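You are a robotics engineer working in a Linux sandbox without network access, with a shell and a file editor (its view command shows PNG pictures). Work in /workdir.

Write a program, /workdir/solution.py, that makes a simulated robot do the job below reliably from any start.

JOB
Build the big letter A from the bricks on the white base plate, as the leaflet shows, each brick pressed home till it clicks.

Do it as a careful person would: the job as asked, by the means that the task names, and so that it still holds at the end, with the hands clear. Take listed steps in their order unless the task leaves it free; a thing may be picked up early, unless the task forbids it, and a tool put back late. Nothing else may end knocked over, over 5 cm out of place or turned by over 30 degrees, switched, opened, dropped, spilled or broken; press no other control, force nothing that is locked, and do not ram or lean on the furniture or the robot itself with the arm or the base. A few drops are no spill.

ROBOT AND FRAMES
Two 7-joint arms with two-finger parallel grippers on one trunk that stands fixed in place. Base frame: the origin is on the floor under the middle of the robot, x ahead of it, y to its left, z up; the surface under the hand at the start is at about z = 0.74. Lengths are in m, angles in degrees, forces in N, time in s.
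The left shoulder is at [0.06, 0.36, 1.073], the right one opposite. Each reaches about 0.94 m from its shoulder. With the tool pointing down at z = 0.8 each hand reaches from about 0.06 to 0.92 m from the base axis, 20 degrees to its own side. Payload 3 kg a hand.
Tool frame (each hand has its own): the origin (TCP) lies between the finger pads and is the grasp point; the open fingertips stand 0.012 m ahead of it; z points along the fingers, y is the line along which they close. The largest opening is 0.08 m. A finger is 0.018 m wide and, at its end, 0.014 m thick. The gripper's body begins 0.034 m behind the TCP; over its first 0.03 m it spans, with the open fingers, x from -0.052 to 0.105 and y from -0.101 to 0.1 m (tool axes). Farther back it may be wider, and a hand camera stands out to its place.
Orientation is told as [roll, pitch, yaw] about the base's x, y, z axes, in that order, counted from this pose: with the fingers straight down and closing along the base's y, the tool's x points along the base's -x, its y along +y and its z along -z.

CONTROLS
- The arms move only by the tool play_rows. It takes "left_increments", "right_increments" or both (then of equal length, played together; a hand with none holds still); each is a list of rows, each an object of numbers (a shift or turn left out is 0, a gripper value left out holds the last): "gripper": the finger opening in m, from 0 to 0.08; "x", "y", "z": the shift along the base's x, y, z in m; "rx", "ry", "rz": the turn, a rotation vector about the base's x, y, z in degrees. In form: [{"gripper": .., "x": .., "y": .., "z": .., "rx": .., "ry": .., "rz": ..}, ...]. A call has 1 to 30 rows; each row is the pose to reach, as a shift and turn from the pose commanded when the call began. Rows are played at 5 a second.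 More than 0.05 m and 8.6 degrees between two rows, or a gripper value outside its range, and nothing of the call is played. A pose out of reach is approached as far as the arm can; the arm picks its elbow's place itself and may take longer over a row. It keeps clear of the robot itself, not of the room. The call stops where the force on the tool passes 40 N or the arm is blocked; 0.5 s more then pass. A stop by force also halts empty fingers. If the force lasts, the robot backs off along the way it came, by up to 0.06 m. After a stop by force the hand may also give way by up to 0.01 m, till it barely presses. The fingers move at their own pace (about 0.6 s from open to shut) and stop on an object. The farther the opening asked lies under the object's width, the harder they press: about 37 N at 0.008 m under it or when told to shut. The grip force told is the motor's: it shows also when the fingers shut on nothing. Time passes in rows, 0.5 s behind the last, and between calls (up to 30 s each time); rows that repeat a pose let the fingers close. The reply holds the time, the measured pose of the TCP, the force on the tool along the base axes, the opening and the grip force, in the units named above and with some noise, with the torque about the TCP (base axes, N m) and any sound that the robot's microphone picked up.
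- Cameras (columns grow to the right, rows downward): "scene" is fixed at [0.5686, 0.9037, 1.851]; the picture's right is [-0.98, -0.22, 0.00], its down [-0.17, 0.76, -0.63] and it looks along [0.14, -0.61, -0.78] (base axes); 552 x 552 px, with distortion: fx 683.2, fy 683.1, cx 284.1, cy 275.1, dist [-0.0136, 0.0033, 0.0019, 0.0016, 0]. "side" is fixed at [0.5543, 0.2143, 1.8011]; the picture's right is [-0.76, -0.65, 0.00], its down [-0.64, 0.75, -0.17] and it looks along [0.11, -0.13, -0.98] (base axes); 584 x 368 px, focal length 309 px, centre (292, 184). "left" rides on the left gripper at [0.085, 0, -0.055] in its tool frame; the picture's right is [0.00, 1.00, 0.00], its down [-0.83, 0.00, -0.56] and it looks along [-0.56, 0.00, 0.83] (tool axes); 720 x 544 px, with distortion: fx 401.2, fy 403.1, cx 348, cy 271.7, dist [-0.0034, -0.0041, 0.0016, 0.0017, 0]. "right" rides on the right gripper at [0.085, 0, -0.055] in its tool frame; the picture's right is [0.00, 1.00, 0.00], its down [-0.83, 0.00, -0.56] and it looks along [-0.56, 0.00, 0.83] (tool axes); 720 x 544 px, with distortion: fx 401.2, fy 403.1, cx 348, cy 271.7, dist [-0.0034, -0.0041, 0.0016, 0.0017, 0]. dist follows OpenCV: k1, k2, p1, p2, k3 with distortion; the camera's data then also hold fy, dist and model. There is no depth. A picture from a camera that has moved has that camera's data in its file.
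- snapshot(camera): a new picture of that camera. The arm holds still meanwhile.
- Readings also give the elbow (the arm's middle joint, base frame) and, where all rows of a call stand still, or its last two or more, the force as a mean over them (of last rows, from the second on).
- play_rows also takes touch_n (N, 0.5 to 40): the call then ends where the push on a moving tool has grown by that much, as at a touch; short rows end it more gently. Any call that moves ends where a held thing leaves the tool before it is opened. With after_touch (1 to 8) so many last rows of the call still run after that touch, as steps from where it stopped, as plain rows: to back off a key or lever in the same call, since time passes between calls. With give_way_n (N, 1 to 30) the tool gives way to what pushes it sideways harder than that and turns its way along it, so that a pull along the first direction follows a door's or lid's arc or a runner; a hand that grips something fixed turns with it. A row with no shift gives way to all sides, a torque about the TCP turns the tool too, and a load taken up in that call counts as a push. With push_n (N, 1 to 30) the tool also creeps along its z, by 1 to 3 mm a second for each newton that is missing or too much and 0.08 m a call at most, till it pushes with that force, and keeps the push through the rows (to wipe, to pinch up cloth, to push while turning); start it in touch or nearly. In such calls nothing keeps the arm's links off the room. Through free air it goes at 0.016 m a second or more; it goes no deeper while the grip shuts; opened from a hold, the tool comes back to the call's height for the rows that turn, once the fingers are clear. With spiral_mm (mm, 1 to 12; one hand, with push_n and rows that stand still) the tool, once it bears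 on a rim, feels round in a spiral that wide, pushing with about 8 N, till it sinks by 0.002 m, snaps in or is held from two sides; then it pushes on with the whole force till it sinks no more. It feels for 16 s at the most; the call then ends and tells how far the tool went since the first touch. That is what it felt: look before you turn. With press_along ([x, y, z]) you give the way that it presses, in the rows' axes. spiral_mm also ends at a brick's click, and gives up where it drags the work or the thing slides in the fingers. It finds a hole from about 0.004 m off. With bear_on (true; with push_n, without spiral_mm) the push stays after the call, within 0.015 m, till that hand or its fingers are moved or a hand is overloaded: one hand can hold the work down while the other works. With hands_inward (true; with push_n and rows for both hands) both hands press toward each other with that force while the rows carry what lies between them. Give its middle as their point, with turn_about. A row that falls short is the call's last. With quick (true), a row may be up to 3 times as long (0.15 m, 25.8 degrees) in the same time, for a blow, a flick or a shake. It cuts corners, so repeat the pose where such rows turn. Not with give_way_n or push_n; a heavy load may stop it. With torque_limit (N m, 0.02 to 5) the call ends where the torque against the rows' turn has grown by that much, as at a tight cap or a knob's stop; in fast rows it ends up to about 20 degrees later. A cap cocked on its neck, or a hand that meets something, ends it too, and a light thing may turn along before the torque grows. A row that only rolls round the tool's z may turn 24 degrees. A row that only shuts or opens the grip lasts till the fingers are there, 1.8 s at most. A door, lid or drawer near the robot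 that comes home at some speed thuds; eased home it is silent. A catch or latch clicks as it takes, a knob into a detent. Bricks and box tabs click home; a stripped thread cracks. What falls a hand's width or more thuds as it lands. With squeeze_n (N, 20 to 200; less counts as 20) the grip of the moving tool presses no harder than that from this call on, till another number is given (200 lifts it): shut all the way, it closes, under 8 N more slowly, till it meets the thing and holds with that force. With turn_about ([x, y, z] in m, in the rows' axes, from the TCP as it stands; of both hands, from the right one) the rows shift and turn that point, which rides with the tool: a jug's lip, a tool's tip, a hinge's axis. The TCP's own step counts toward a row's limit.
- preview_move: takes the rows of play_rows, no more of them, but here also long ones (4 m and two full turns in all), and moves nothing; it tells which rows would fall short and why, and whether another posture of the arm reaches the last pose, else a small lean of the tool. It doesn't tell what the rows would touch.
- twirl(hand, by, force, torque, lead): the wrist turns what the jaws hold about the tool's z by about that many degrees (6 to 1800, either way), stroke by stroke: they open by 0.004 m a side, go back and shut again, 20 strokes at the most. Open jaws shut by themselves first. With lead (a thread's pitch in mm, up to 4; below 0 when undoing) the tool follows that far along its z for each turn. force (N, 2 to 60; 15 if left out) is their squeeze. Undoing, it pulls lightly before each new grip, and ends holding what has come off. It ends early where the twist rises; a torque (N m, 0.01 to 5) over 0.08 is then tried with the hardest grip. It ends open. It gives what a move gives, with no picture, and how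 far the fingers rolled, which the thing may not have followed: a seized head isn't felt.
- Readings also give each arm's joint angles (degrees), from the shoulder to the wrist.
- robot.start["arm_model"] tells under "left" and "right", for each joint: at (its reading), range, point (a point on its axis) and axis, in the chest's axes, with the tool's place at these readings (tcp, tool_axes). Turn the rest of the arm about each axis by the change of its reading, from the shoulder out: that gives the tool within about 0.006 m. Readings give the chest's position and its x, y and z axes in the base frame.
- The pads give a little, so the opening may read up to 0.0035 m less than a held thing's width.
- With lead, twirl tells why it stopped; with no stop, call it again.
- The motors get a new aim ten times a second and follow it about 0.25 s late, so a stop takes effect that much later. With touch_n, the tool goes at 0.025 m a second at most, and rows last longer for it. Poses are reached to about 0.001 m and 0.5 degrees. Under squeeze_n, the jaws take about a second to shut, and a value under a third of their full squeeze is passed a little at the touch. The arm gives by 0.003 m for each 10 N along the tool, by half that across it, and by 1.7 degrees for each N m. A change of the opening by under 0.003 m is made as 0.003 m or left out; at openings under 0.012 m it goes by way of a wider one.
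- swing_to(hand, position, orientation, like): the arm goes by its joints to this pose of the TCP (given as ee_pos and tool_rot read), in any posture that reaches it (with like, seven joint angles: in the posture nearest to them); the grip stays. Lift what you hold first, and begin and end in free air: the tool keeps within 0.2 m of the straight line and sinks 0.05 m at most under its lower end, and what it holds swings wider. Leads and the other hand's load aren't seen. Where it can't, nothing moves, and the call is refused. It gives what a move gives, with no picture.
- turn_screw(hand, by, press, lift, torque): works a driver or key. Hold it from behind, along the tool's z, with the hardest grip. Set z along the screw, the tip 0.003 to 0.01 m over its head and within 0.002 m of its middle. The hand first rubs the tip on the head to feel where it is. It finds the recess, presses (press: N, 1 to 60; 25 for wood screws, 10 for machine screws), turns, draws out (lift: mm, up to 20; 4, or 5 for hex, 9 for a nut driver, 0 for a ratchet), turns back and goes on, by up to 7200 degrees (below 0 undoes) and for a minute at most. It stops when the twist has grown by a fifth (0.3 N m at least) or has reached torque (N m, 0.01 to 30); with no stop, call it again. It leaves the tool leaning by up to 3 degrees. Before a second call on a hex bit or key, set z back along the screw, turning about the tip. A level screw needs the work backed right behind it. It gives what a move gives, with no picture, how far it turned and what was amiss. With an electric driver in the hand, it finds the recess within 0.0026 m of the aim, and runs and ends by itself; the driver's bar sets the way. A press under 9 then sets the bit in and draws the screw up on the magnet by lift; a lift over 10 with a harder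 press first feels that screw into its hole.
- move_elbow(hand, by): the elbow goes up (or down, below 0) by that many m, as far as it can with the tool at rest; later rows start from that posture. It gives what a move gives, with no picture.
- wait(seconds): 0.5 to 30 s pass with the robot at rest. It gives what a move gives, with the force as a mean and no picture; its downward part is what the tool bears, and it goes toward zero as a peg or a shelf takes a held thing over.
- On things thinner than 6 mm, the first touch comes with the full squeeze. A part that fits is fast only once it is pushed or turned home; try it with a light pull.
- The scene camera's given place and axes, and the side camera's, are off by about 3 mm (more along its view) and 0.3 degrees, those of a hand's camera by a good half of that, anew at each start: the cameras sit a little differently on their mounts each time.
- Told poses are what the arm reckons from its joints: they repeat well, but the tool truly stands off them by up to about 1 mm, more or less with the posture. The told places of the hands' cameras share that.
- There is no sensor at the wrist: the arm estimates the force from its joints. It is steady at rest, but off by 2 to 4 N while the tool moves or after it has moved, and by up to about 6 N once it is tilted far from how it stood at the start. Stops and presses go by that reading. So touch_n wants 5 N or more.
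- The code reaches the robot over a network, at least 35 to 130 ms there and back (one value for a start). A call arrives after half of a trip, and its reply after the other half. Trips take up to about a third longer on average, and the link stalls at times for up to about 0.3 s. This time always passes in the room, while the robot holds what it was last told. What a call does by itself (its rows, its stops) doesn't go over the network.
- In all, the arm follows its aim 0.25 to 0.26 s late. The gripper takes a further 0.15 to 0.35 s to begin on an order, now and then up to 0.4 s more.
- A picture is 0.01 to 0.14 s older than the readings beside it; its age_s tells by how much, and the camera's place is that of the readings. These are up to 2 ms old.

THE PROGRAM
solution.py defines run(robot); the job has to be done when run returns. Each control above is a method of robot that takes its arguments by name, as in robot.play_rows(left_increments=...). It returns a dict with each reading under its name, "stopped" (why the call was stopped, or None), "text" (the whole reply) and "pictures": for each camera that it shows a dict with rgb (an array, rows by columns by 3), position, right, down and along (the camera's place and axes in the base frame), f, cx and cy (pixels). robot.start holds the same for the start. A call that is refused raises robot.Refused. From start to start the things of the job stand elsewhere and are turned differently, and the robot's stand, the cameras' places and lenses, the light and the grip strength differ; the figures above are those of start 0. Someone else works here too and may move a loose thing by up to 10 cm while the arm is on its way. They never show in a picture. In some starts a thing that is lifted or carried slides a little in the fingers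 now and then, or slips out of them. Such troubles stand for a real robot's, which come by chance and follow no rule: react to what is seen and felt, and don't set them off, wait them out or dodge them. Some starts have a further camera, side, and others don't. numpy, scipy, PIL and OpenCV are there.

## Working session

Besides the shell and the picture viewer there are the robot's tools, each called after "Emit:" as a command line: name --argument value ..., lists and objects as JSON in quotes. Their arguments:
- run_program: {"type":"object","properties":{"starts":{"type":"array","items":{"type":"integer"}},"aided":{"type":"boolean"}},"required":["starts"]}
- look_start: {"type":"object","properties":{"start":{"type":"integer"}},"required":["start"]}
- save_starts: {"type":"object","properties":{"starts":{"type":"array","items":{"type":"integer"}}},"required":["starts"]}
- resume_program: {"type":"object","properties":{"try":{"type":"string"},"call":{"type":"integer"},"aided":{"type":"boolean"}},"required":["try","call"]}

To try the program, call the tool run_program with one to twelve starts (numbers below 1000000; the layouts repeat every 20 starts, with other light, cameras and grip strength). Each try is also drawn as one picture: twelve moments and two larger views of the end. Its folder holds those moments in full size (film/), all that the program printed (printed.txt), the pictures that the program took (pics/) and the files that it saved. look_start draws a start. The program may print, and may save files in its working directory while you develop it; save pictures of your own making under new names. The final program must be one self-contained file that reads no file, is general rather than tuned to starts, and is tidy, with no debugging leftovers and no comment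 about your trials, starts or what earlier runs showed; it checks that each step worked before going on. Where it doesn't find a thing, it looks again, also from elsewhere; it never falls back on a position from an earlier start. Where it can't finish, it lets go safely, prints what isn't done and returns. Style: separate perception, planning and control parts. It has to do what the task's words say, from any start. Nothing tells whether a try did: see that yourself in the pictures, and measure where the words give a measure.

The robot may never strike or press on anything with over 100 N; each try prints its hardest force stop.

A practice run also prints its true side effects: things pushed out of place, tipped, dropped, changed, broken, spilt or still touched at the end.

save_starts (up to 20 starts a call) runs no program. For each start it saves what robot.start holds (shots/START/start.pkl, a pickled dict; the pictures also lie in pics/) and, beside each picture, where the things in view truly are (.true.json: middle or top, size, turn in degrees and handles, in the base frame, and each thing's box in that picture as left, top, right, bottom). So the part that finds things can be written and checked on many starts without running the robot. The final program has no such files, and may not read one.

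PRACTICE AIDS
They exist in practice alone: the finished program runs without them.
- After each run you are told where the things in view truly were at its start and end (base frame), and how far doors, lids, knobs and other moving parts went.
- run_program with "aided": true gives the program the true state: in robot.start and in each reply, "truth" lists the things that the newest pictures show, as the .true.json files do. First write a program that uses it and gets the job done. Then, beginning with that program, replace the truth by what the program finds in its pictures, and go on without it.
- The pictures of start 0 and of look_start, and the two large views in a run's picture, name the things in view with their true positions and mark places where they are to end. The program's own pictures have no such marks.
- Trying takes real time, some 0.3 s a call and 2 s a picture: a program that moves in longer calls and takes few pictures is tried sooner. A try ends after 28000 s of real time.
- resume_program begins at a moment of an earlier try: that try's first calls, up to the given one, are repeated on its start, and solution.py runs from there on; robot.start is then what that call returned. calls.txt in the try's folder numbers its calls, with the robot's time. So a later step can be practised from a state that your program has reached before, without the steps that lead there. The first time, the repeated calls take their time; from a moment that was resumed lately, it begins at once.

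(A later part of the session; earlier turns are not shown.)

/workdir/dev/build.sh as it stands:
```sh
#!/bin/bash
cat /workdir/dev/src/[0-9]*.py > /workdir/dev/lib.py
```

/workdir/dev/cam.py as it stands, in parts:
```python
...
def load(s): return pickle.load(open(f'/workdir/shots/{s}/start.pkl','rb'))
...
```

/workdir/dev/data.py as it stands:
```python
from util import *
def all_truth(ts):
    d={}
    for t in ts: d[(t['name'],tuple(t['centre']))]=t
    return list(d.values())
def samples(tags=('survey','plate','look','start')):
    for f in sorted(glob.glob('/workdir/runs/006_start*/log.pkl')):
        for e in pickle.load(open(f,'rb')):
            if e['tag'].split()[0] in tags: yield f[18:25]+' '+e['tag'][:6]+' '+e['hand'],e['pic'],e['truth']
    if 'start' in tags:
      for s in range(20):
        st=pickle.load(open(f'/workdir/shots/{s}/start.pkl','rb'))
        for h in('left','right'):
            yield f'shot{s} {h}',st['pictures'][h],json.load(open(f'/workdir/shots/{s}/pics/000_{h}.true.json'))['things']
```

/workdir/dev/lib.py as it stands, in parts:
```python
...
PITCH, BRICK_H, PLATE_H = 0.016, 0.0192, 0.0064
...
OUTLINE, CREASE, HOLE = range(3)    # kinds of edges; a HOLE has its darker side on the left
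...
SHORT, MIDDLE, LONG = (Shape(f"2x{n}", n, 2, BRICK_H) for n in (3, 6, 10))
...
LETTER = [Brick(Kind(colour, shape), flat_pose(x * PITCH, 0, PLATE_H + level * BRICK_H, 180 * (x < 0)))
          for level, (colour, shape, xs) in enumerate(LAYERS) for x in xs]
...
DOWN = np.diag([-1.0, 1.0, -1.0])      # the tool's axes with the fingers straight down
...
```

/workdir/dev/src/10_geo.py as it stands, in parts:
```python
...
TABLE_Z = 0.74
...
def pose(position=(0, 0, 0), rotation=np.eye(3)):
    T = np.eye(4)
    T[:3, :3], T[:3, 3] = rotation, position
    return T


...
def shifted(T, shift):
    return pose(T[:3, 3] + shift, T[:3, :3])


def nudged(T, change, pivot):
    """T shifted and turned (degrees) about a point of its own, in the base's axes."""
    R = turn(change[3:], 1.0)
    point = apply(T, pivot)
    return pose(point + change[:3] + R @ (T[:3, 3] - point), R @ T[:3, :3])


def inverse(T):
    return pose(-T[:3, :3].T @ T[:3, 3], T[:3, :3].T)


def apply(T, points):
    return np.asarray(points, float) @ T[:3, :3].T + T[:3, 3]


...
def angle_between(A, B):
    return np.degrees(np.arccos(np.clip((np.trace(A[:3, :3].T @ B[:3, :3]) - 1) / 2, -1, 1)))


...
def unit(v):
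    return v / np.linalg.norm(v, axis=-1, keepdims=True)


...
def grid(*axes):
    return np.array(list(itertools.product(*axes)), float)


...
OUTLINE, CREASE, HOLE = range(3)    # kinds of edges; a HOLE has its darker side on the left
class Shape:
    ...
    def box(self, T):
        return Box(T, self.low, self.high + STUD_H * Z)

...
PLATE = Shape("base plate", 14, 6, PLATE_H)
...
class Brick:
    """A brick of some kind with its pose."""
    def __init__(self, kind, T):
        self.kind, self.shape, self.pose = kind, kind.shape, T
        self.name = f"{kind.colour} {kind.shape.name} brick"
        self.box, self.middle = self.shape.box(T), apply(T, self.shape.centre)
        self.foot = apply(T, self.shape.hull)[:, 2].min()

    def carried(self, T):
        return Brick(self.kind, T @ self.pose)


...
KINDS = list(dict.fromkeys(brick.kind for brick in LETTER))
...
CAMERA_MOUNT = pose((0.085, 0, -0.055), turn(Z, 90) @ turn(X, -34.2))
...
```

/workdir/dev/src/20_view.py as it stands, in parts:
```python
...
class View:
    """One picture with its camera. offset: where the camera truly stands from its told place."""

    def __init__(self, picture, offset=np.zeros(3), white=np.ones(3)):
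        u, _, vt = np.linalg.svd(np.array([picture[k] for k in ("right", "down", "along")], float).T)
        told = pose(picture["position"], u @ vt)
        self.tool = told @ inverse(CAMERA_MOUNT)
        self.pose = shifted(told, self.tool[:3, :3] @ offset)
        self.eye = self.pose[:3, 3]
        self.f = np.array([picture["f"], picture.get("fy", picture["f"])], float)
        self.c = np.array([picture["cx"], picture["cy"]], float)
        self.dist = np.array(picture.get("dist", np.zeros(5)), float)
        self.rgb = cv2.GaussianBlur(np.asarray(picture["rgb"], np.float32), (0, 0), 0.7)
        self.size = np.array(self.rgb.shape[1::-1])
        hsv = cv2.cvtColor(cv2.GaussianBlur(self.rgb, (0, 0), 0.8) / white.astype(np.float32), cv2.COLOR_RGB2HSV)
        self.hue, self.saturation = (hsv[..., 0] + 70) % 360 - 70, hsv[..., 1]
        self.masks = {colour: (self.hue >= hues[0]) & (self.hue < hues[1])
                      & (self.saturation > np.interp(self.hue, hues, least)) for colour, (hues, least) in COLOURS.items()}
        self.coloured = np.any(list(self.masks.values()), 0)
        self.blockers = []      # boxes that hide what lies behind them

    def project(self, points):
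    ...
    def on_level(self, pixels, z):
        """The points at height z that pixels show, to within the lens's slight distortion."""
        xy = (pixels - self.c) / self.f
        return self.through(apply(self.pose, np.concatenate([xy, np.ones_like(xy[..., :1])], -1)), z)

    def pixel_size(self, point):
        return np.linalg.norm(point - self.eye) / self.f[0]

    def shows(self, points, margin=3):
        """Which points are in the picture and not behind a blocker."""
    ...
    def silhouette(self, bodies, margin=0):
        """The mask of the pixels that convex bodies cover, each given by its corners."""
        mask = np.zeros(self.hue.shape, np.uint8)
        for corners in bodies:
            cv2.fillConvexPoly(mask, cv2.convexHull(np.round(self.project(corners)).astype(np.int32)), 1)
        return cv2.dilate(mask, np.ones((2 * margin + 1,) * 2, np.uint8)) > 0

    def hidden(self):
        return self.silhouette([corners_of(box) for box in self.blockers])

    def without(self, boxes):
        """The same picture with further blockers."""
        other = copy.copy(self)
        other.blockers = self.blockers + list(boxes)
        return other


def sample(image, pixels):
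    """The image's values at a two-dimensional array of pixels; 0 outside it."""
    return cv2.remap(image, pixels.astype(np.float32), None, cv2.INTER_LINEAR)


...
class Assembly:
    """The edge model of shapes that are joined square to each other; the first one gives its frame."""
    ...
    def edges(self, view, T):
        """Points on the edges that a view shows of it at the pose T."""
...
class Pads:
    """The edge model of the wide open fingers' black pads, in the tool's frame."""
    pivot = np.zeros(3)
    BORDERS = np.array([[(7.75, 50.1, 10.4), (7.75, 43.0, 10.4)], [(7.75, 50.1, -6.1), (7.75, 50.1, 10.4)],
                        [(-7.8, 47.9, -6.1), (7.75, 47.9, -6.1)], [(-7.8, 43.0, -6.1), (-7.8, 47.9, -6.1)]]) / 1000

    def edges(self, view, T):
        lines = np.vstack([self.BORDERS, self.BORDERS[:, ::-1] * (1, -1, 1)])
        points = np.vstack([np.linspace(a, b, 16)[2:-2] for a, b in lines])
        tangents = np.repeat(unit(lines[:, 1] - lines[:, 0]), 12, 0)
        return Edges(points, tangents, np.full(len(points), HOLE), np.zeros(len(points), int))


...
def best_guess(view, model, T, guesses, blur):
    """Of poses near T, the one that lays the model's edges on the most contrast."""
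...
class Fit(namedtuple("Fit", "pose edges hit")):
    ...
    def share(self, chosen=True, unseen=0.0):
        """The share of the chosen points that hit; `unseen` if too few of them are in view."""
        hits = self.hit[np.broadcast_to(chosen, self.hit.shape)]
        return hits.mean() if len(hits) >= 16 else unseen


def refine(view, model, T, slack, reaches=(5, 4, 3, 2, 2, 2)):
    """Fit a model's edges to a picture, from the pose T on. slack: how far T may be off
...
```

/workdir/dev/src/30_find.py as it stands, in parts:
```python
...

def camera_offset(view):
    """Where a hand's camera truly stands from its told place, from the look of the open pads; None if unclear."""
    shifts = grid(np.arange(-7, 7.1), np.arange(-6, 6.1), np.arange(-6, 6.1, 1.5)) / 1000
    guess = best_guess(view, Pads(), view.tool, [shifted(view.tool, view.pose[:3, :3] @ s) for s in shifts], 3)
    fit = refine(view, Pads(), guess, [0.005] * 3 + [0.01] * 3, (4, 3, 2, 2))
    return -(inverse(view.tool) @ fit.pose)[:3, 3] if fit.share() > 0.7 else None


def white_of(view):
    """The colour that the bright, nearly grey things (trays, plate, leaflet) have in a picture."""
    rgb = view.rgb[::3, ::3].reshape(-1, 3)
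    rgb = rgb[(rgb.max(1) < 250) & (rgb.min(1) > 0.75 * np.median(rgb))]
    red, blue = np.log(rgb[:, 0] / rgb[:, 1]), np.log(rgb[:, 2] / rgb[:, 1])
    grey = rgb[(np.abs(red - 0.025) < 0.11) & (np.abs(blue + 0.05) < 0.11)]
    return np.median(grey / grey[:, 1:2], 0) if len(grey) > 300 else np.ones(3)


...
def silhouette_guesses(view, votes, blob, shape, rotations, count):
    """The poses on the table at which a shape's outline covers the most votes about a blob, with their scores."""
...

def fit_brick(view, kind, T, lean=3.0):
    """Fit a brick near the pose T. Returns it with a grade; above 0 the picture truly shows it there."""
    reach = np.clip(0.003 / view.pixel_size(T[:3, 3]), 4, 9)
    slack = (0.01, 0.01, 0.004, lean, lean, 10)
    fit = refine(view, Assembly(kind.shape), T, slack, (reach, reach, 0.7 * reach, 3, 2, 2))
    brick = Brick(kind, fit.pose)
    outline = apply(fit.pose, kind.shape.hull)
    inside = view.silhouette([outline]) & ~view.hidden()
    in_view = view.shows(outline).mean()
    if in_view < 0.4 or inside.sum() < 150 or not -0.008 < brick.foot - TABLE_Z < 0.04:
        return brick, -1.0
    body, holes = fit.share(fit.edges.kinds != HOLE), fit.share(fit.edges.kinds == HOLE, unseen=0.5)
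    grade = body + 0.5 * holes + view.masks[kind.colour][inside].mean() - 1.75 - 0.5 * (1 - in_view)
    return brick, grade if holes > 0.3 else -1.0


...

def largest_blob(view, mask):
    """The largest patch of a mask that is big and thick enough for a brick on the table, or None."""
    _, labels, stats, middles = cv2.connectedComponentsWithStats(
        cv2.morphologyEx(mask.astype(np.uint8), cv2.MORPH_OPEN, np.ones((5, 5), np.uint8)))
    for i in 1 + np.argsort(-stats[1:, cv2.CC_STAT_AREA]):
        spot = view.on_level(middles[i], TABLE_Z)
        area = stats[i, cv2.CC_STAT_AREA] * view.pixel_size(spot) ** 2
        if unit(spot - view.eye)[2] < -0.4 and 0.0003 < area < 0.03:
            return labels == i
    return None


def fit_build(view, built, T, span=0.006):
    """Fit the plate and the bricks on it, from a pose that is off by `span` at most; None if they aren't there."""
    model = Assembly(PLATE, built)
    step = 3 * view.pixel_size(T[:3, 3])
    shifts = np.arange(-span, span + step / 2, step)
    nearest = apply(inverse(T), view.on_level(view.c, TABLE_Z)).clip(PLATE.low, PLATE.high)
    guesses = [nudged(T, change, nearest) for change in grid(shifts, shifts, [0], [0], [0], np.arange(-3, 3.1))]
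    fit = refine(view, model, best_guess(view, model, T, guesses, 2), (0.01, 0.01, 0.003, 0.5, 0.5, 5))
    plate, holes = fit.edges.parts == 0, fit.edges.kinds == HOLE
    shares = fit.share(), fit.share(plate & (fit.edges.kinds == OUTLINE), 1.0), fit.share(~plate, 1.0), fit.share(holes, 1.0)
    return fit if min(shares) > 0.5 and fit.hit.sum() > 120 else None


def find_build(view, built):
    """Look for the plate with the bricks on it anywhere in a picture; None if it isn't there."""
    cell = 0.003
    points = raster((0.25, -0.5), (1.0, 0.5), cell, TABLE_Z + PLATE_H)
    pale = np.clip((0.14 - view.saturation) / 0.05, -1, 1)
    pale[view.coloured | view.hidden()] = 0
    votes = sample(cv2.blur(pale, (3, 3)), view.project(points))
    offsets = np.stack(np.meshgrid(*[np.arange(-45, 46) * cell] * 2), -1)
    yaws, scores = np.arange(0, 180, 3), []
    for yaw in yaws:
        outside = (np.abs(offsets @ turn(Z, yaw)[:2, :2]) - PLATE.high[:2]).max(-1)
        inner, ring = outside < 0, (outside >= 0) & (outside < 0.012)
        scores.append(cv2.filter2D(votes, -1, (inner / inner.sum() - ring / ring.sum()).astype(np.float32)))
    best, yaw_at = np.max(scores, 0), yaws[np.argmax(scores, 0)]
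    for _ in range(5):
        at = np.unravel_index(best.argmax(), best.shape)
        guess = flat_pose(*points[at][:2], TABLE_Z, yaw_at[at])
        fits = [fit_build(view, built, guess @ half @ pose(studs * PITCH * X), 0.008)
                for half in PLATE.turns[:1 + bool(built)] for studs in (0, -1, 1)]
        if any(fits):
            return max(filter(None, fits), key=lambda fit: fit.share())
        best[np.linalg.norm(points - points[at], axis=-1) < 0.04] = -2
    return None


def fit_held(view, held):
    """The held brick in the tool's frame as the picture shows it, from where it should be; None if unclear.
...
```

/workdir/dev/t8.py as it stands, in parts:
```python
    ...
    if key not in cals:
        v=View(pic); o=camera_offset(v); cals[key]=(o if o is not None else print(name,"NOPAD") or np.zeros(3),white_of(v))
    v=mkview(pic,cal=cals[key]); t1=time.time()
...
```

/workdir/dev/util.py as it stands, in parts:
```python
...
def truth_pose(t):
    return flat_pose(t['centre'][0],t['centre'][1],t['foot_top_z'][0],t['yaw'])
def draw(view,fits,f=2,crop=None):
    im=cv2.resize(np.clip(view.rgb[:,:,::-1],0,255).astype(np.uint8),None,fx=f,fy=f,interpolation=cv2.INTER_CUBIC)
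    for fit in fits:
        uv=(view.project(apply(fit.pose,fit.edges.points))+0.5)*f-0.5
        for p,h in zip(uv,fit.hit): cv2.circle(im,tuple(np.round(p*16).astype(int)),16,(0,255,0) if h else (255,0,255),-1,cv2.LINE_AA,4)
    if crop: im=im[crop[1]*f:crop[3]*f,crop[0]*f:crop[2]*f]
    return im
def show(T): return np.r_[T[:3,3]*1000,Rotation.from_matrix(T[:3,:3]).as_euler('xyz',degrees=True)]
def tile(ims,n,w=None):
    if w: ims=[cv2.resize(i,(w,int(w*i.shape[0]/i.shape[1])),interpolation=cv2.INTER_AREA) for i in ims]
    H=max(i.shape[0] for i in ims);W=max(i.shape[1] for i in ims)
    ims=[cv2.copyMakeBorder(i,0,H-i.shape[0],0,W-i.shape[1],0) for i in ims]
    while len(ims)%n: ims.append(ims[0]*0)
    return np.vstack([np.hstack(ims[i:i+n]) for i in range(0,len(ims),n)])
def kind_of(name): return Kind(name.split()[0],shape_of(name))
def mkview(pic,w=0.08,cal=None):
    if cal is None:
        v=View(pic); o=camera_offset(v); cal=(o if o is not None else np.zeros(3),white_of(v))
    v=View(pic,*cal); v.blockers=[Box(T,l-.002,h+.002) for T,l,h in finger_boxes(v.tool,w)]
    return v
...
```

View /workdir/dev/a.png

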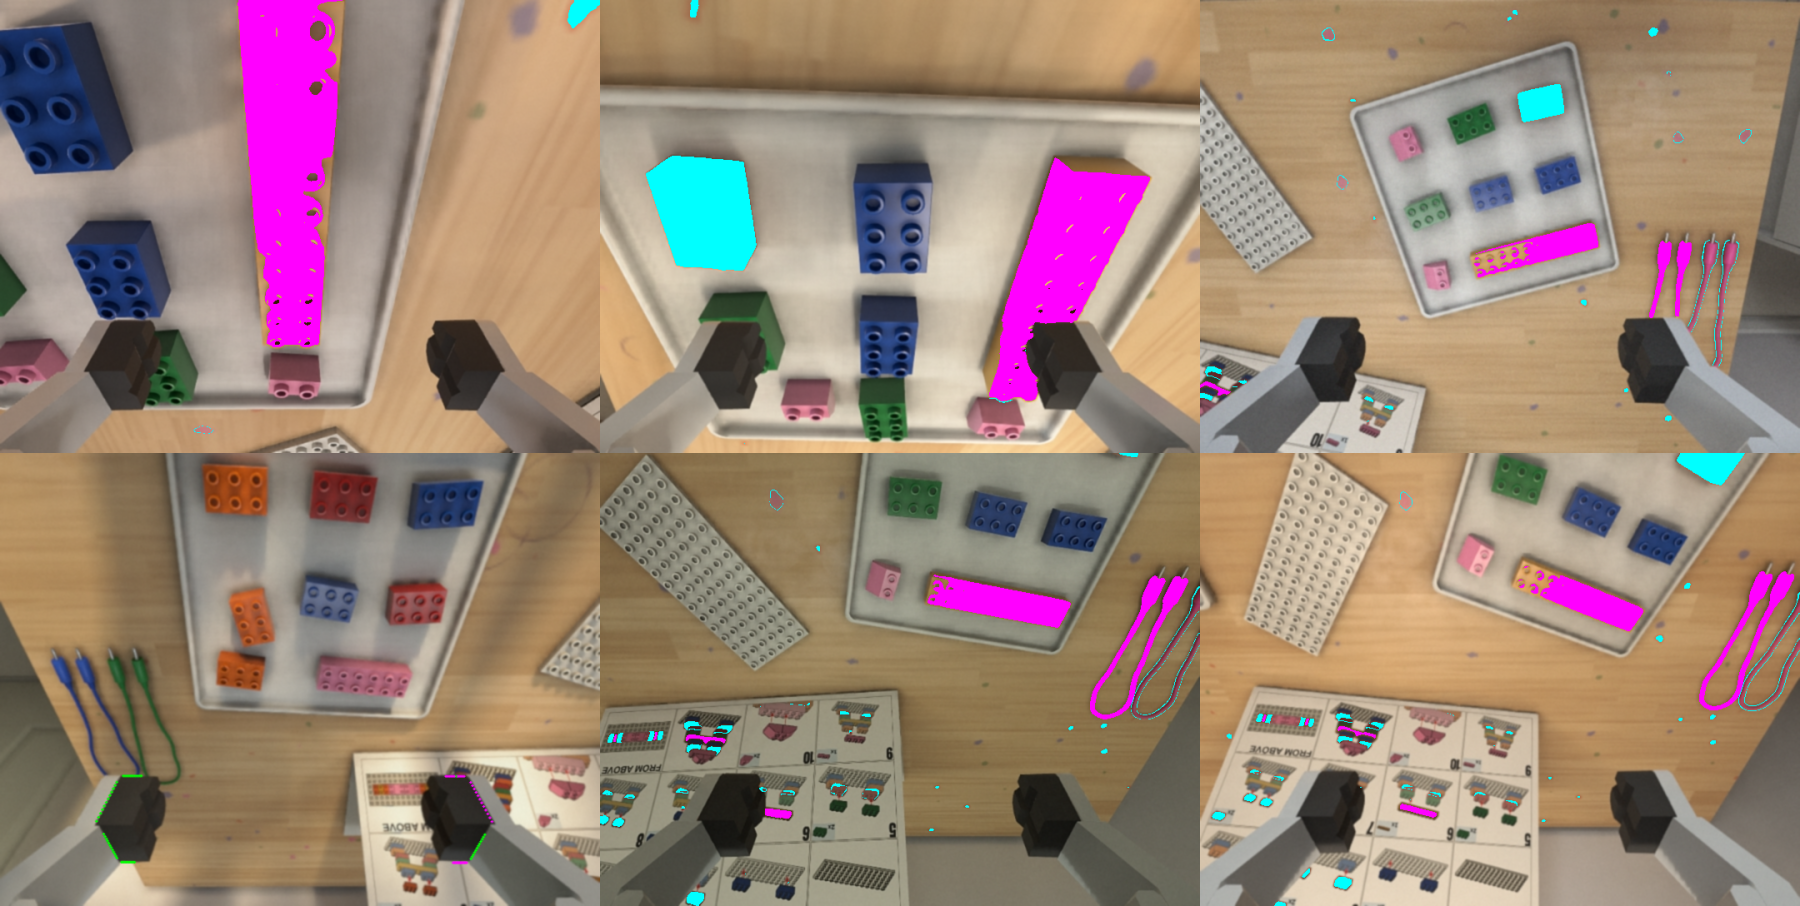

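```bash
cd /workdir/dev; python - <<'E'
s=open('src/30_find.py').read()
a=s.index('def camera_offset'); b=s.index('def white_of')
s=s[:a]+'''def mount_of(view):
    """A hand camera's true pose in the tool's frame, from the look of the open pads; None if that is unclear."""
    shifts = grid(np.arange(-7, 7.1), np.arange(-6, 6.1), np.arange(-6, 6.1, 1.5)) / 1000
    guess = best_guess(view, Pads(), view.tool, [shifted(view.tool, view.pose[:3, :3] @ s) for s in shifts], 3)
    fit = refine(view, Pads(), guess, [0.005] * 3 + [0.1] * 3, (4, 3, 3, 2, 2))
    return inverse(fit.pose) @ view.pose if fit.share() > 0.7 else None


'''+s[b:]
a=s.index('def fit_brick'); b=s.index('def largest_blob')
s=s[:a]+'''def fit_brick(view, kind, T, lean=3.0, least_in_view=0.4):
    """Fit a brick near the pose T. Returns it with a grade; above 0 the picture truly shows it there."""
    model, length = Assembly(kind.shape), kind.shape.high[0]
    shifts = grid(np.arange(-0.3, 0.301, 0.0015 / length) * length, (-0.0015, 0, 0.0015), [0])
    T = best_guess(view, model, T, [T @ pose(shift) for shift in shifts], max(1.5, 0.001 / view.pixel_size(T[:3, 3])))
    reach = np.clip(0.003 / view.pixel_size(T[:3, 3]), 4, 9)
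    fit = refine(view, model, T, (0.01, 0.01, 0.004, lean, lean, 10), (reach, reach, 0.7 * reach, 3, 2, 2))
    brick = Brick(kind, fit.pose)
    inside = view.silhouette([brick.hull]) & ~view.hidden()
    in_view = view.shows(brick.hull).mean()
    if in_view < least_in_view or inside.sum() < 150 or not -0.008 < brick.foot - TABLE_Z < 0.04:
        return brick, -1.0
    body, holes = fit.share(fit.edges.kinds != HOLE), fit.share(fit.edges.kinds == HOLE, unseen=0.5)
    grade = body + 0.5 * holes + view.masks[kind.colour][inside].mean() - 1.75 - 0.3 * (1 - in_view)
    return brick, grade if holes > 0.3 else -1.0


def find_bricks(view, known, kinds=KINDS, attitudes=upright):
    """The loose bricks that a picture shows whole besides the known ones, lying in one of these attitudes."""
    unclear = view.coloured | view.hidden()
    count, lean = {upright: (4, 3.0), fallen: (10, 6.0), leaning: (30, 12.0)}[attitudes]
    found = []
    for colour in dict.fromkeys(kind.colour for kind in kinds):
        untried = np.ones_like(unclear)
        while True:
            same = [brick.hull for brick in known + found if brick.kind.colour == colour]
            mask = view.masks[colour] & ~view.silhouette(same, 3)
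            blob = largest_blob(view, mask & untried)
            if blob is None:
                break
            votes = np.where(mask, 1.0, np.where(unclear, -0.2, -1.0)).astype(np.float32)
            guesses = [(score, kind, T) for kind in kinds if kind.colour == colour for score, T in
                       silhouette_guesses(view, votes, blob, kind.shape, attitudes(kind.shape), count)]
            least = 0.6 * max([score for score, _, _ in guesses], default=0)
            fits = [fit_brick(view, kind, T, lean, 0.65) for score, kind, T in guesses if score >= least]
            brick, grade = max(fits, key=lambda entry: entry[1], default=(None, 0))
            if grade > 0 and all(np.linalg.norm(brick.middle - other.middle) > 0.015 for other in known + found):
                found.append(brick)
            else:
                untried &= ~blob
    return found


'''+s[b:]
s=s.replace('''    """The largest patch of a mask that is big and thick enough for a brick on the table, or None."""''','''    """The largest patch of a mask that is big and thick enough for a brick and not cut off, or None."""''')
s=s.replace('''        if unit(spot - view.eye)[2] < -0.4 and 0.0003 < area < 0.03:''','''        whole = np.all(stats[i, :2] > 0) and np.all(stats[i, :2] + stats[i, 2:4] < view.size)
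        if whole and unit(spot - view.eye)[2] < -0.4 and 0.0003 < area < 0.03:''')
open('src/30_find.py','w').write(s)
s=open('src/20_view.py').read()
s=s.replace('''    """One picture with its camera. offset: where the camera truly stands from its told place."""

    def __init__(self, picture, offset=np.zeros(3), white=np.ones(3)):''','''    """One picture of a hand's camera. mount: the camera's true pose in the tool's frame."""

    def __init__(self, picture, mount=CAMERA_MOUNT, white=np.ones(3)):''')
s=s.replace('''        told = pose(picture["position"], u @ vt)
        self.tool = told @ inverse(CAMERA_MOUNT)
        self.pose = shifted(told, self.tool[:3, :3] @ offset)
''','''        self.tool = pose(picture["position"], u @ vt) @ inverse(CAMERA_MOUNT)
        self.pose = self.tool @ mount
''')
s=s.replace('''    pivot = np.zeros(3)
''','''    pivot = CAMERA_MOUNT[:3, 3]
''')
open('src/20_view.py','w').write(s)
s=open('src/10_geo.py').read()
s=s.replace('''        self.box, self.middle = self.shape.box(T), apply(T, self.shape.centre)
        self.foot = apply(T, self.shape.hull)[:, 2].min()
''','''        self.box, self.middle, self.hull = self.shape.box(T), apply(T, self.shape.centre), apply(T, self.shape.hull)
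        self.foot, self.top = self.hull[:, 2].min(), self.hull[:, 2].max()
''')
open('src/10_geo.py','w').write(s)
s=open('util.py').read()
s=s.replace("o=camera_offset(v); cal=(o if o is not None else np.zeros(3),white_of(v))","o=mount_of(v); cal=(o if o is not None else CAMERA_MOUNT,white_of(v))")
open('util.py','w').write(s)
s=open('t8.py').read()
s=s.replace("camera_offset","mount_of").replace("print(name,\"NOPAD\") or np.zeros(3)","(print(name,'NOPAD'),CAMERA_MOUNT)[1]").replace("vis>.7","vis>.95")
open('t8.py','w').write(s)
E
./build.sh; time python t8.py survey,look,start 0
cat > t9.py <<'E'
from data import *
import time
cals={};ims=[];E=[]
for name,pic,truth in samples(('survey','plate','start')):
    key=name.split()[0]+name.split()[-1]
    if key not in cals:
        v=View(pic); cals[key]=(mount_of(v),white_of(v))
    v=mkview(pic,cal=cals[key]); t0=time.time()
    f=find_build(v,[]); dt=time.time()-t0
    P=[truth_pose(t) for t in truth if 'plate' in t['name']]
    vis=v.shows(apply(P[0],PLATE.studs)).mean() if P else 0
    if f and P:
        e=np.r_[(f.pose-P[0])[:3,3]*1e3,min(angle_between(f.pose@h,P[0]) for h in PLATE.turns),f.share()]; E.append(e)
        if np.abs(e[:4]).max()>4: print(name,'OFF',e,vis)
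    elif f or vis>.4: print(name,bool(f),round(vis,2),round(dt,1)); ims.append(draw(v,[f] if f else [],1))
print(len(E),np.mean(E,0),np.std(E,0),np.min(E,0),dt)
if ims: cv2.imwrite('a.png',tile(ims[:6],3,600))
E
python t9.py
```

```text
start20 survey right 4 0.1 0.7 [('red 2x3 brick', array([441., 345.]), np.float64(1.0)), ('orange 2x3 brick', array([368., 330.]), np.float64(1.0))] []
start22 survey right 7 0.1 1.0 [('blue 2x3 brick', array([350., 244.]), np.float64(1.0))] []
start23 survey left 7 0.1 1.0 [('green 2x3 brick', array([346., 290.]), np.float64(1.0))] []
start24 survey right 6 0.1 0.7 [('blue 2x3 brick', array([326., 271.]), np.float64(1.0)), ('red 2x3 brick', array([405., 288.]), np.float64(1.0))] []
start25 survey left 7 0.1 0.9 [('green 2x3 brick', array([273., 253.]), np.float64(1.0))] []
start26 survey right 7 0.1 0.9 [('red 2x3 brick', array([374., 291.]), np.float64(1.0))] []
start29 survey right 7 0.1 0.7 [('blue 2x3 brick', array([374., 293.]), np.float64(1.0))] []
shot2 right 4 0.1 0.7 [('blue 2x3 brick', array([400.,  91.]), np.float64(1.0))] []
shot7 right 7 0.1 1.0 [('blue 2x3 brick', array([373., 169.]), np.float64(1.0))] []
shot15 right 7 0.1 1.0 [('red 2x3 brick', array([334., 173.]), np.float64(1.0))] []
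436 [ 0.06 -0.15 -1.    0.83] [1.24 1.21 0.84 0.58] [14.37  4.97  3.09  4.38]
start20 survey right False 0.58 1.5
start26 survey left OFF [16.11 -5.79  0.29  0.41  0.88] 0.5238095238095238
start28 survey left False 0.86 0.9
start29 survey right False 0.96 0.9
shot1 right False 0.5 1.0
60 [-0.19 -0.49 -0.19  0.34  0.96] [2.27 1.19 0.97 0.18 0.05] [-2.67 -5.79 -3.54  0.03  0.6 ] 0.43234705924987793
real	1m13.587s
user	1m6.582s
sys	0m3.818s
```

View /workdir/dev/a.png

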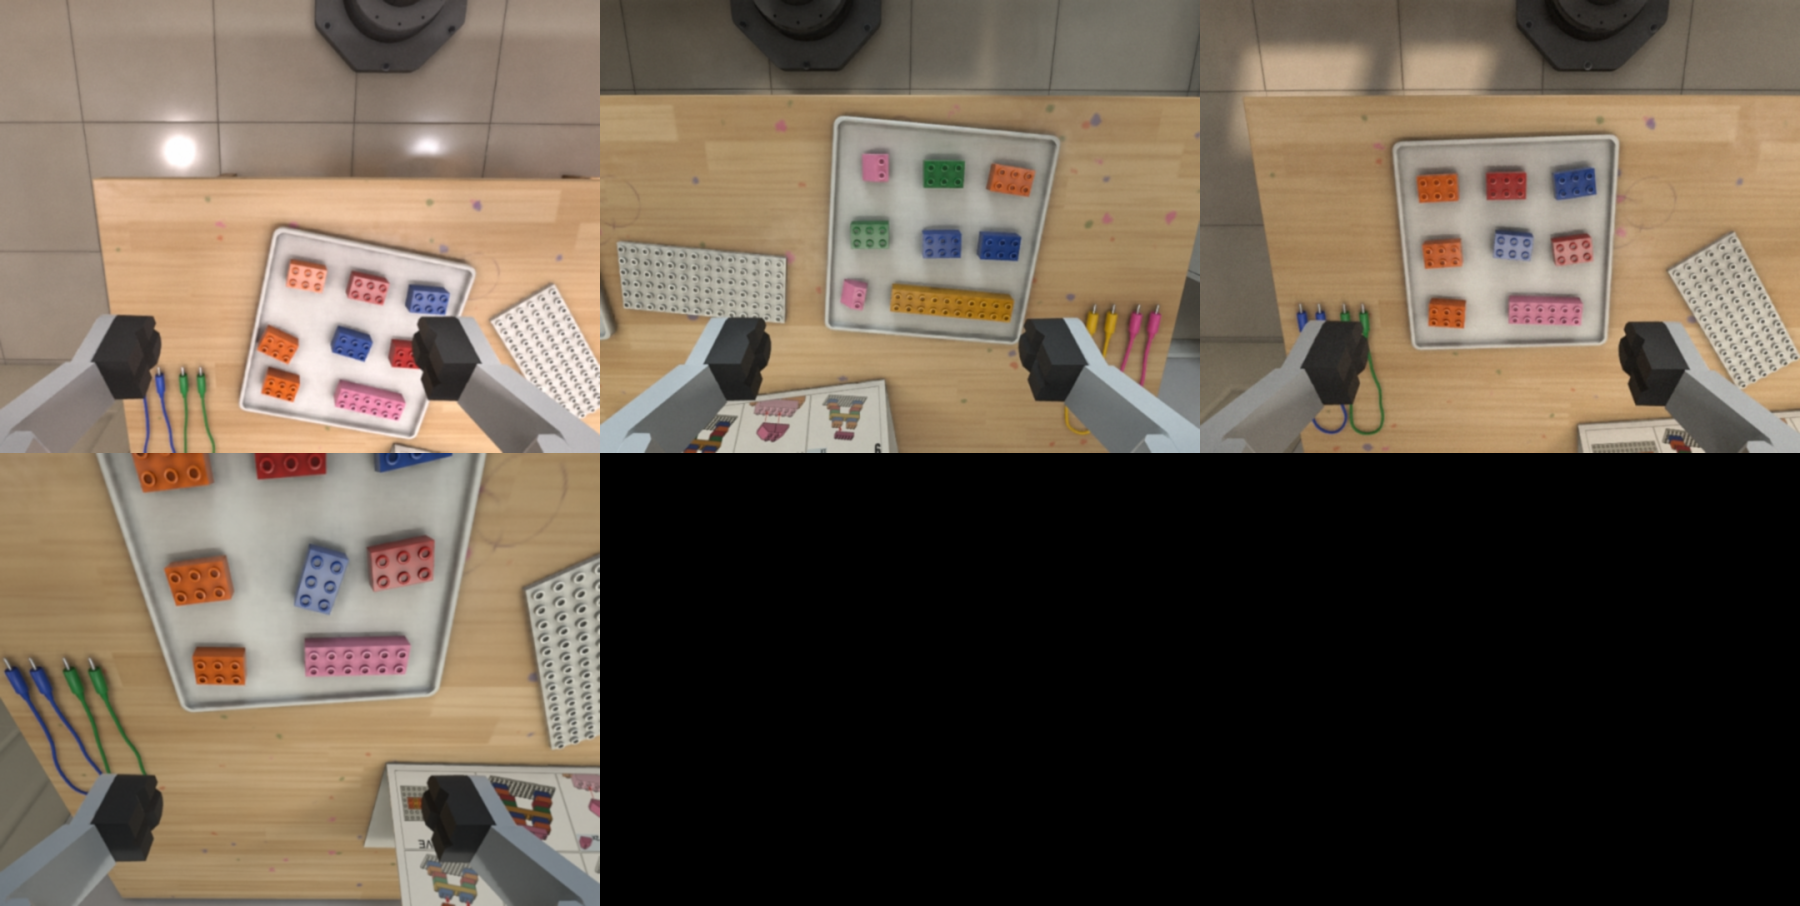

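```bash
cd /workdir/dev; cat > t10.py <<'E'
from data import *
cals={};ims=[];E=[]
for name,pic,truth in samples(('survey',)):
    v=mkview(pic)
    if name in('start28 survey left','start29 survey right','start20 survey right','start26 survey left'):
        P=[truth_pose(t) for t in truth if 'plate' in t['name']][0]
        f=refine(v,Assembly(PLATE),P,(0.01, 0.01, 0.003, 0.5, 0.5, 5)); k=f.edges.kinds
        print(name,f.share(k==OUTLINE),f.share(k==CREASE),f.share(k==HOLE),white_of(v),np.percentile(sample(v.saturation,v.project(apply(P,PLATE.studs+(.008,.008,-.004)))[None]),[10,50,90]),np.median(v.saturation))
    if name in('start22 survey right','start24 survey right','start23 survey left'):
      for t in truth:
        if 'brick' not in t['name']: continue
        b=Brick(kind_of(t['name']),truth_pose(t))
        if np.linalg.norm(v.project(b.middle)-(360,270))<60:
            c=v.project(b.middle).astype(int); im=pic['rgb'][c[1]-40:c[1]+40,c[0]-40:c[0]+40,::-1]; ims.append(cv2.resize(im,None,fx=4,fy=4,interpolation=cv2.INTER_CUBIC))
cv2.imwrite('b.png',tile(ims,4))
E
python t10.py
```

```text
start20 survey right 0.8157894736842105 0.9655172413793104 1.0 [1.12 1.   0.9 ] [0.04 0.12 0.18] 0.10569238
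start26 survey left 0.43243243243243246 0.975609756097561 0.9915254237288136 [1.07 1.   0.96] [0.03 0.04 0.18] 0.11380638
start28 survey left 0.45652173913043476 0.6774193548387096 1.0 [1.02 1.   0.93] [0.01 0.01 0.17] 0.16736221
start29 survey right 0.4835164835164835 0.9803921568627451 1.0 [1.05 1.   0.93] [0.01 0.01 0.24] 0.1582021
```

View /workdir/dev/b.png

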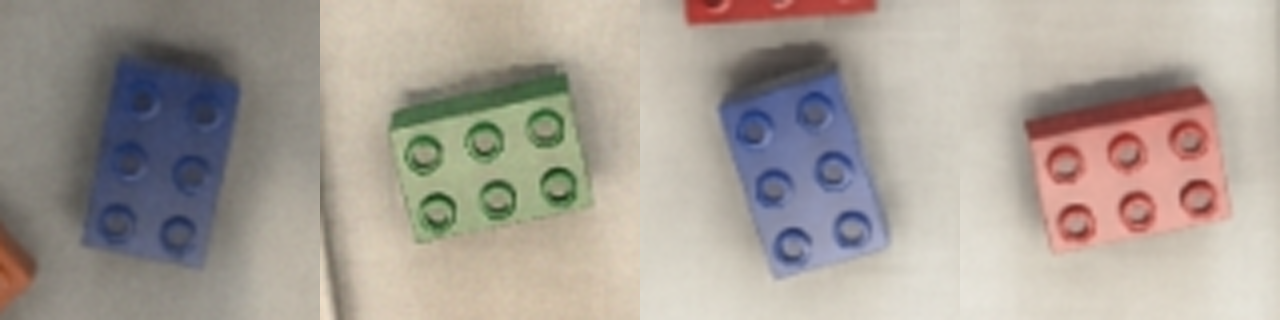

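```bash
cd /workdir/dev; python - <<'E'
s=open('src/30_find.py').read()
a=s.index('def fit_build'); b=s.index('def find_build')
s=s[:a]+'''def fit_build(view, built, T, span=0.006):
    """Fit the plate and the bricks on it, from a pose that is off by `span` at most; None if they aren't there."""
    model, slack = Assembly(PLATE, built), (0.01, 0.01, 0.003, 0.5, 0.5, 5)
    step = 3 * view.pixel_size(T[:3, 3])
    shifts = np.arange(-span, span + step / 2, step)
    nearest = apply(inverse(T), view.on_level(view.c, TABLE_Z)).clip(PLATE.low, PLATE.high)
    guesses = [nudged(T, change, nearest) for change in grid(shifts, shifts, [0], [0], [0], np.arange(-3, 3.1))]
    fit = refine(view, model, best_guess(view, model, T, guesses, 2), slack)
    if fit.share() < 0.4:
        return None
    # The studs look alike, so the places one stud away have to fit worse.
    others = [refine(view, model, fit.pose @ pose(PITCH * way), slack, (2, 2)) for way in (X, -X, Y, -Y)]
    fit = max([fit] + others, key=lambda one: 2 * one.hit.sum() - len(one.hit))
    plate, outline = fit.edges.parts == 0, fit.edges.kinds == OUTLINE
    good = fit.share() > 0.55 and fit.share(~plate, 1.0) > 0.5 and fit.share(plate & outline, 1.0) > 0.3
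    return fit if good and fit.hit.sum() > 120 else None


'''+s[b:]
s=s.replace('''        fits = [fit_build(view, built, guess @ half @ pose(studs * PITCH * X), 0.008)
                for half in PLATE.turns[:1 + bool(built)] for studs in (0, -1, 1)]
''','''        fits = [fit_build(view, built, guess @ half, 0.008) for half in PLATE.turns]
''')
open('src/30_find.py','w').write(s)
E
./build.sh; python t9.py; cat > t10.py <<'E'
from data import *
import time
L=pickle.load(open('../runs/005_start15/log.pkl','rb'))
cal={};ims=[]
for i,e in enumerate(L):
    h=e['hand']
    if h not in cal: v=View(e['pic']); cal[h]=(mount_of(v),white_of(v))
    if e['tag'].split()[0] not in('above','near') or e['w']<.02: continue
    v=mkview(e['pic'],e['w'],cal[h]); tr=e['truth']; tr=tr['things'] if isinstance(tr,dict) else tr
    P=truth_pose([t for t in tr if 'plate' in t['name']][0])
    B=[Brick(kind_of(t['name']),truth_pose(t)) for t in tr if 'brick' in t['name']]
    hb=min(B,key=lambda b:np.linalg.norm(b.middle-e['p']))
    built=[]
    for b in B:
        q=apply(inverse(P),b.middle)
        if b is not hb and abs(q[1])<.002 and abs(q[0])<.1:
            c=min(LETTER,key=lambda l:np.linalg.norm(l.middle-q))
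            if np.linalg.norm(c.middle-q)<.003: built.append(c)
    t0=time.time()
    held=fit_held(v,Brick(hb.kind,pose((0,0,.0185),DOWN))); t1=time.time()
    v2=v.without([held.carried(v.tool).box]); f=fit_build(v2,built,shifted(P,(.003,-.002,0))); t2=time.time()
    fh=refine(v,Assembly(SHORT),v.tool@held.pose,[.001]*3+[1]*3,(2,))
    print(i,e['tag'][:12],h,'held',show(pose(rotation=DOWN)@held.pose),round(fh.share(),2),'plate',f and (show(inverse(P)@f.pose),round(f.share(),2),round(f.share(f.edges.parts>0),2)),'%.1f %.1f'%(t1-t0,t2-t1))
    if i in(3,12,23,31): ims.append(draw(v,[fh]+([f] if f else []),2,(160,0,560,520)))
cv2.imwrite('a.png',tile(ims,4,480))
E
python t10.py
```

```text
start20 survey right False 0.58 0.9
shot1 right False 0.5 1.0
62 [-0.41 -0.4  -0.09  0.33  0.97] [0.83 0.99 0.89 0.15 0.03] [-2.67 -2.83 -3.26  0.03  0.9 ] 0.4309544563293457
3 above blue t right held [ -1.11  -0.1  -18.38  -0.23  -0.07  -0.1 ] 0.9 plate (array([-0.54, -0.1 ,  0.57, -0.04,  0.3 ,  0.03]), np.float64(0.94), 0.0) 0.0 0.1
4 near blue tw right held [ -1.26  -0.13 -18.32  -0.3    0.05  -0.19] 0.89 plate (array([-0.59, -0.06,  0.46, -0.09,  0.29,  0.05]), np.float64(0.82), 0.0) 0.0 0.1
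7 above blue t left held [ -0.58   0.08 -18.64   0.08  -0.06  -0.07] 0.91 plate (array([ 0.21,  0.09, -0.35,  0.11,  0.03,  0.3 ]), np.float64(0.99), 0.0) 0.0 0.2
8 near blue tw left held [ -0.57   0.03 -18.66  -0.01   0.02  -0.08] 0.88 plate (array([ 0.26,  0.17, -0.05,  0.04, -0.02,  0.31]), np.float64(0.93), 0.0) 0.0 0.3
11 above orange right held [  0.81  -0.09 -17.68  -0.13  -0.2   -0.03] 0.92 plate (array([-1.32, -0.59,  0.42, -0.06,  0.27,  0.11]), np.float64(0.77), np.float64(0.54)) 0.0 0.1
12 near orange right held [  0.54  -0.09 -17.52  -0.11  -0.11  -0.04] 0.94 plate None 0.0 0.1
15 above orange right held [ -0.65  -0.14 -17.79  -0.25  -0.14   0.11] 0.91 plate (array([-0.12, -0.27,  0.01, -0.07,  0.23, -0.04]), np.float64(0.97), np.float64(0.86)) 0.0 0.2
16 near orange right held [ -0.97  -0.17 -17.62  -0.31  -0.21   0.01] 0.82 plate (array([-0.46,  0.08,  0.11, -0.05,  0.23, -0.03]), np.float64(0.91), np.float64(0.54)) 0.0 0.3
19 above red right held [  0.83  -0.21 -18.5   -0.51  -0.01   0.12] 0.92 plate (array([-0.78, -1.08,  0.3 , -0.12,  0.07, -0.61]), np.float64(0.87), np.float64(0.89)) 0.0 0.1
20 near red right held [  0.78  -0.22 -18.47  -0.58   0.     0.09] 0.89 plate (array([-1.11, -0.53,  0.39, -0.05,  0.12, -0.59]), np.float64(0.88), np.float64(0.89)) 0.0 0.1
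23 above red right held [  0.02   0.04 -18.38   0.33  -0.18  -0.09] 0.85 plate (array([-0.38, -0.04,  0.34,  0.01,  0.11, -0.12]), np.float64(0.94), np.float64(0.9)) 0.0 0.2
24 near red right held [  0.01   0.01 -18.41   0.28  -0.06  -0.15] 0.87 plate (array([-0.36,  0.03,  0.21, -0.01,  0.15, -0.11]), np.float64(0.91), np.float64(0.9)) 0.0 0.2
27 above green left held [  0.78   0.06 -18.76  -0.05   0.3   -0.  ] 0.94 plate (array([-1.17,  0.9 , -0.44,  0.16, -0.12, -0.15]), np.float64(0.85), np.float64(0.96)) 0.0 0.2
28 near green left held [  0.59   0.01 -18.61  -0.13   0.28   0.03] 0.95 plate (array([-0.48,  0.25, -0.52,  0.1 , -0.12, -0.09]), np.float64(0.88), np.float64(0.96)) 0.0 0.2
31 above green left held [  0.75   0.02 -21.89  -0.14  -0.18  -0.09] 0.95 plate (array([-0.5 , -0.04, -0.35,  0.26, -0.04,  0.05]), np.float64(0.96), np.float64(0.98)) 0.0 0.2
32 near green left held [  0.72   0.03 -21.83  -0.09  -0.26  -0.08] 0.96 plate (array([-0.56, -0.42, -0.25,  0.19, -0.23,  0.1 ]), np.float64(0.94), np.float64(0.95)) 0.0 0.2
```

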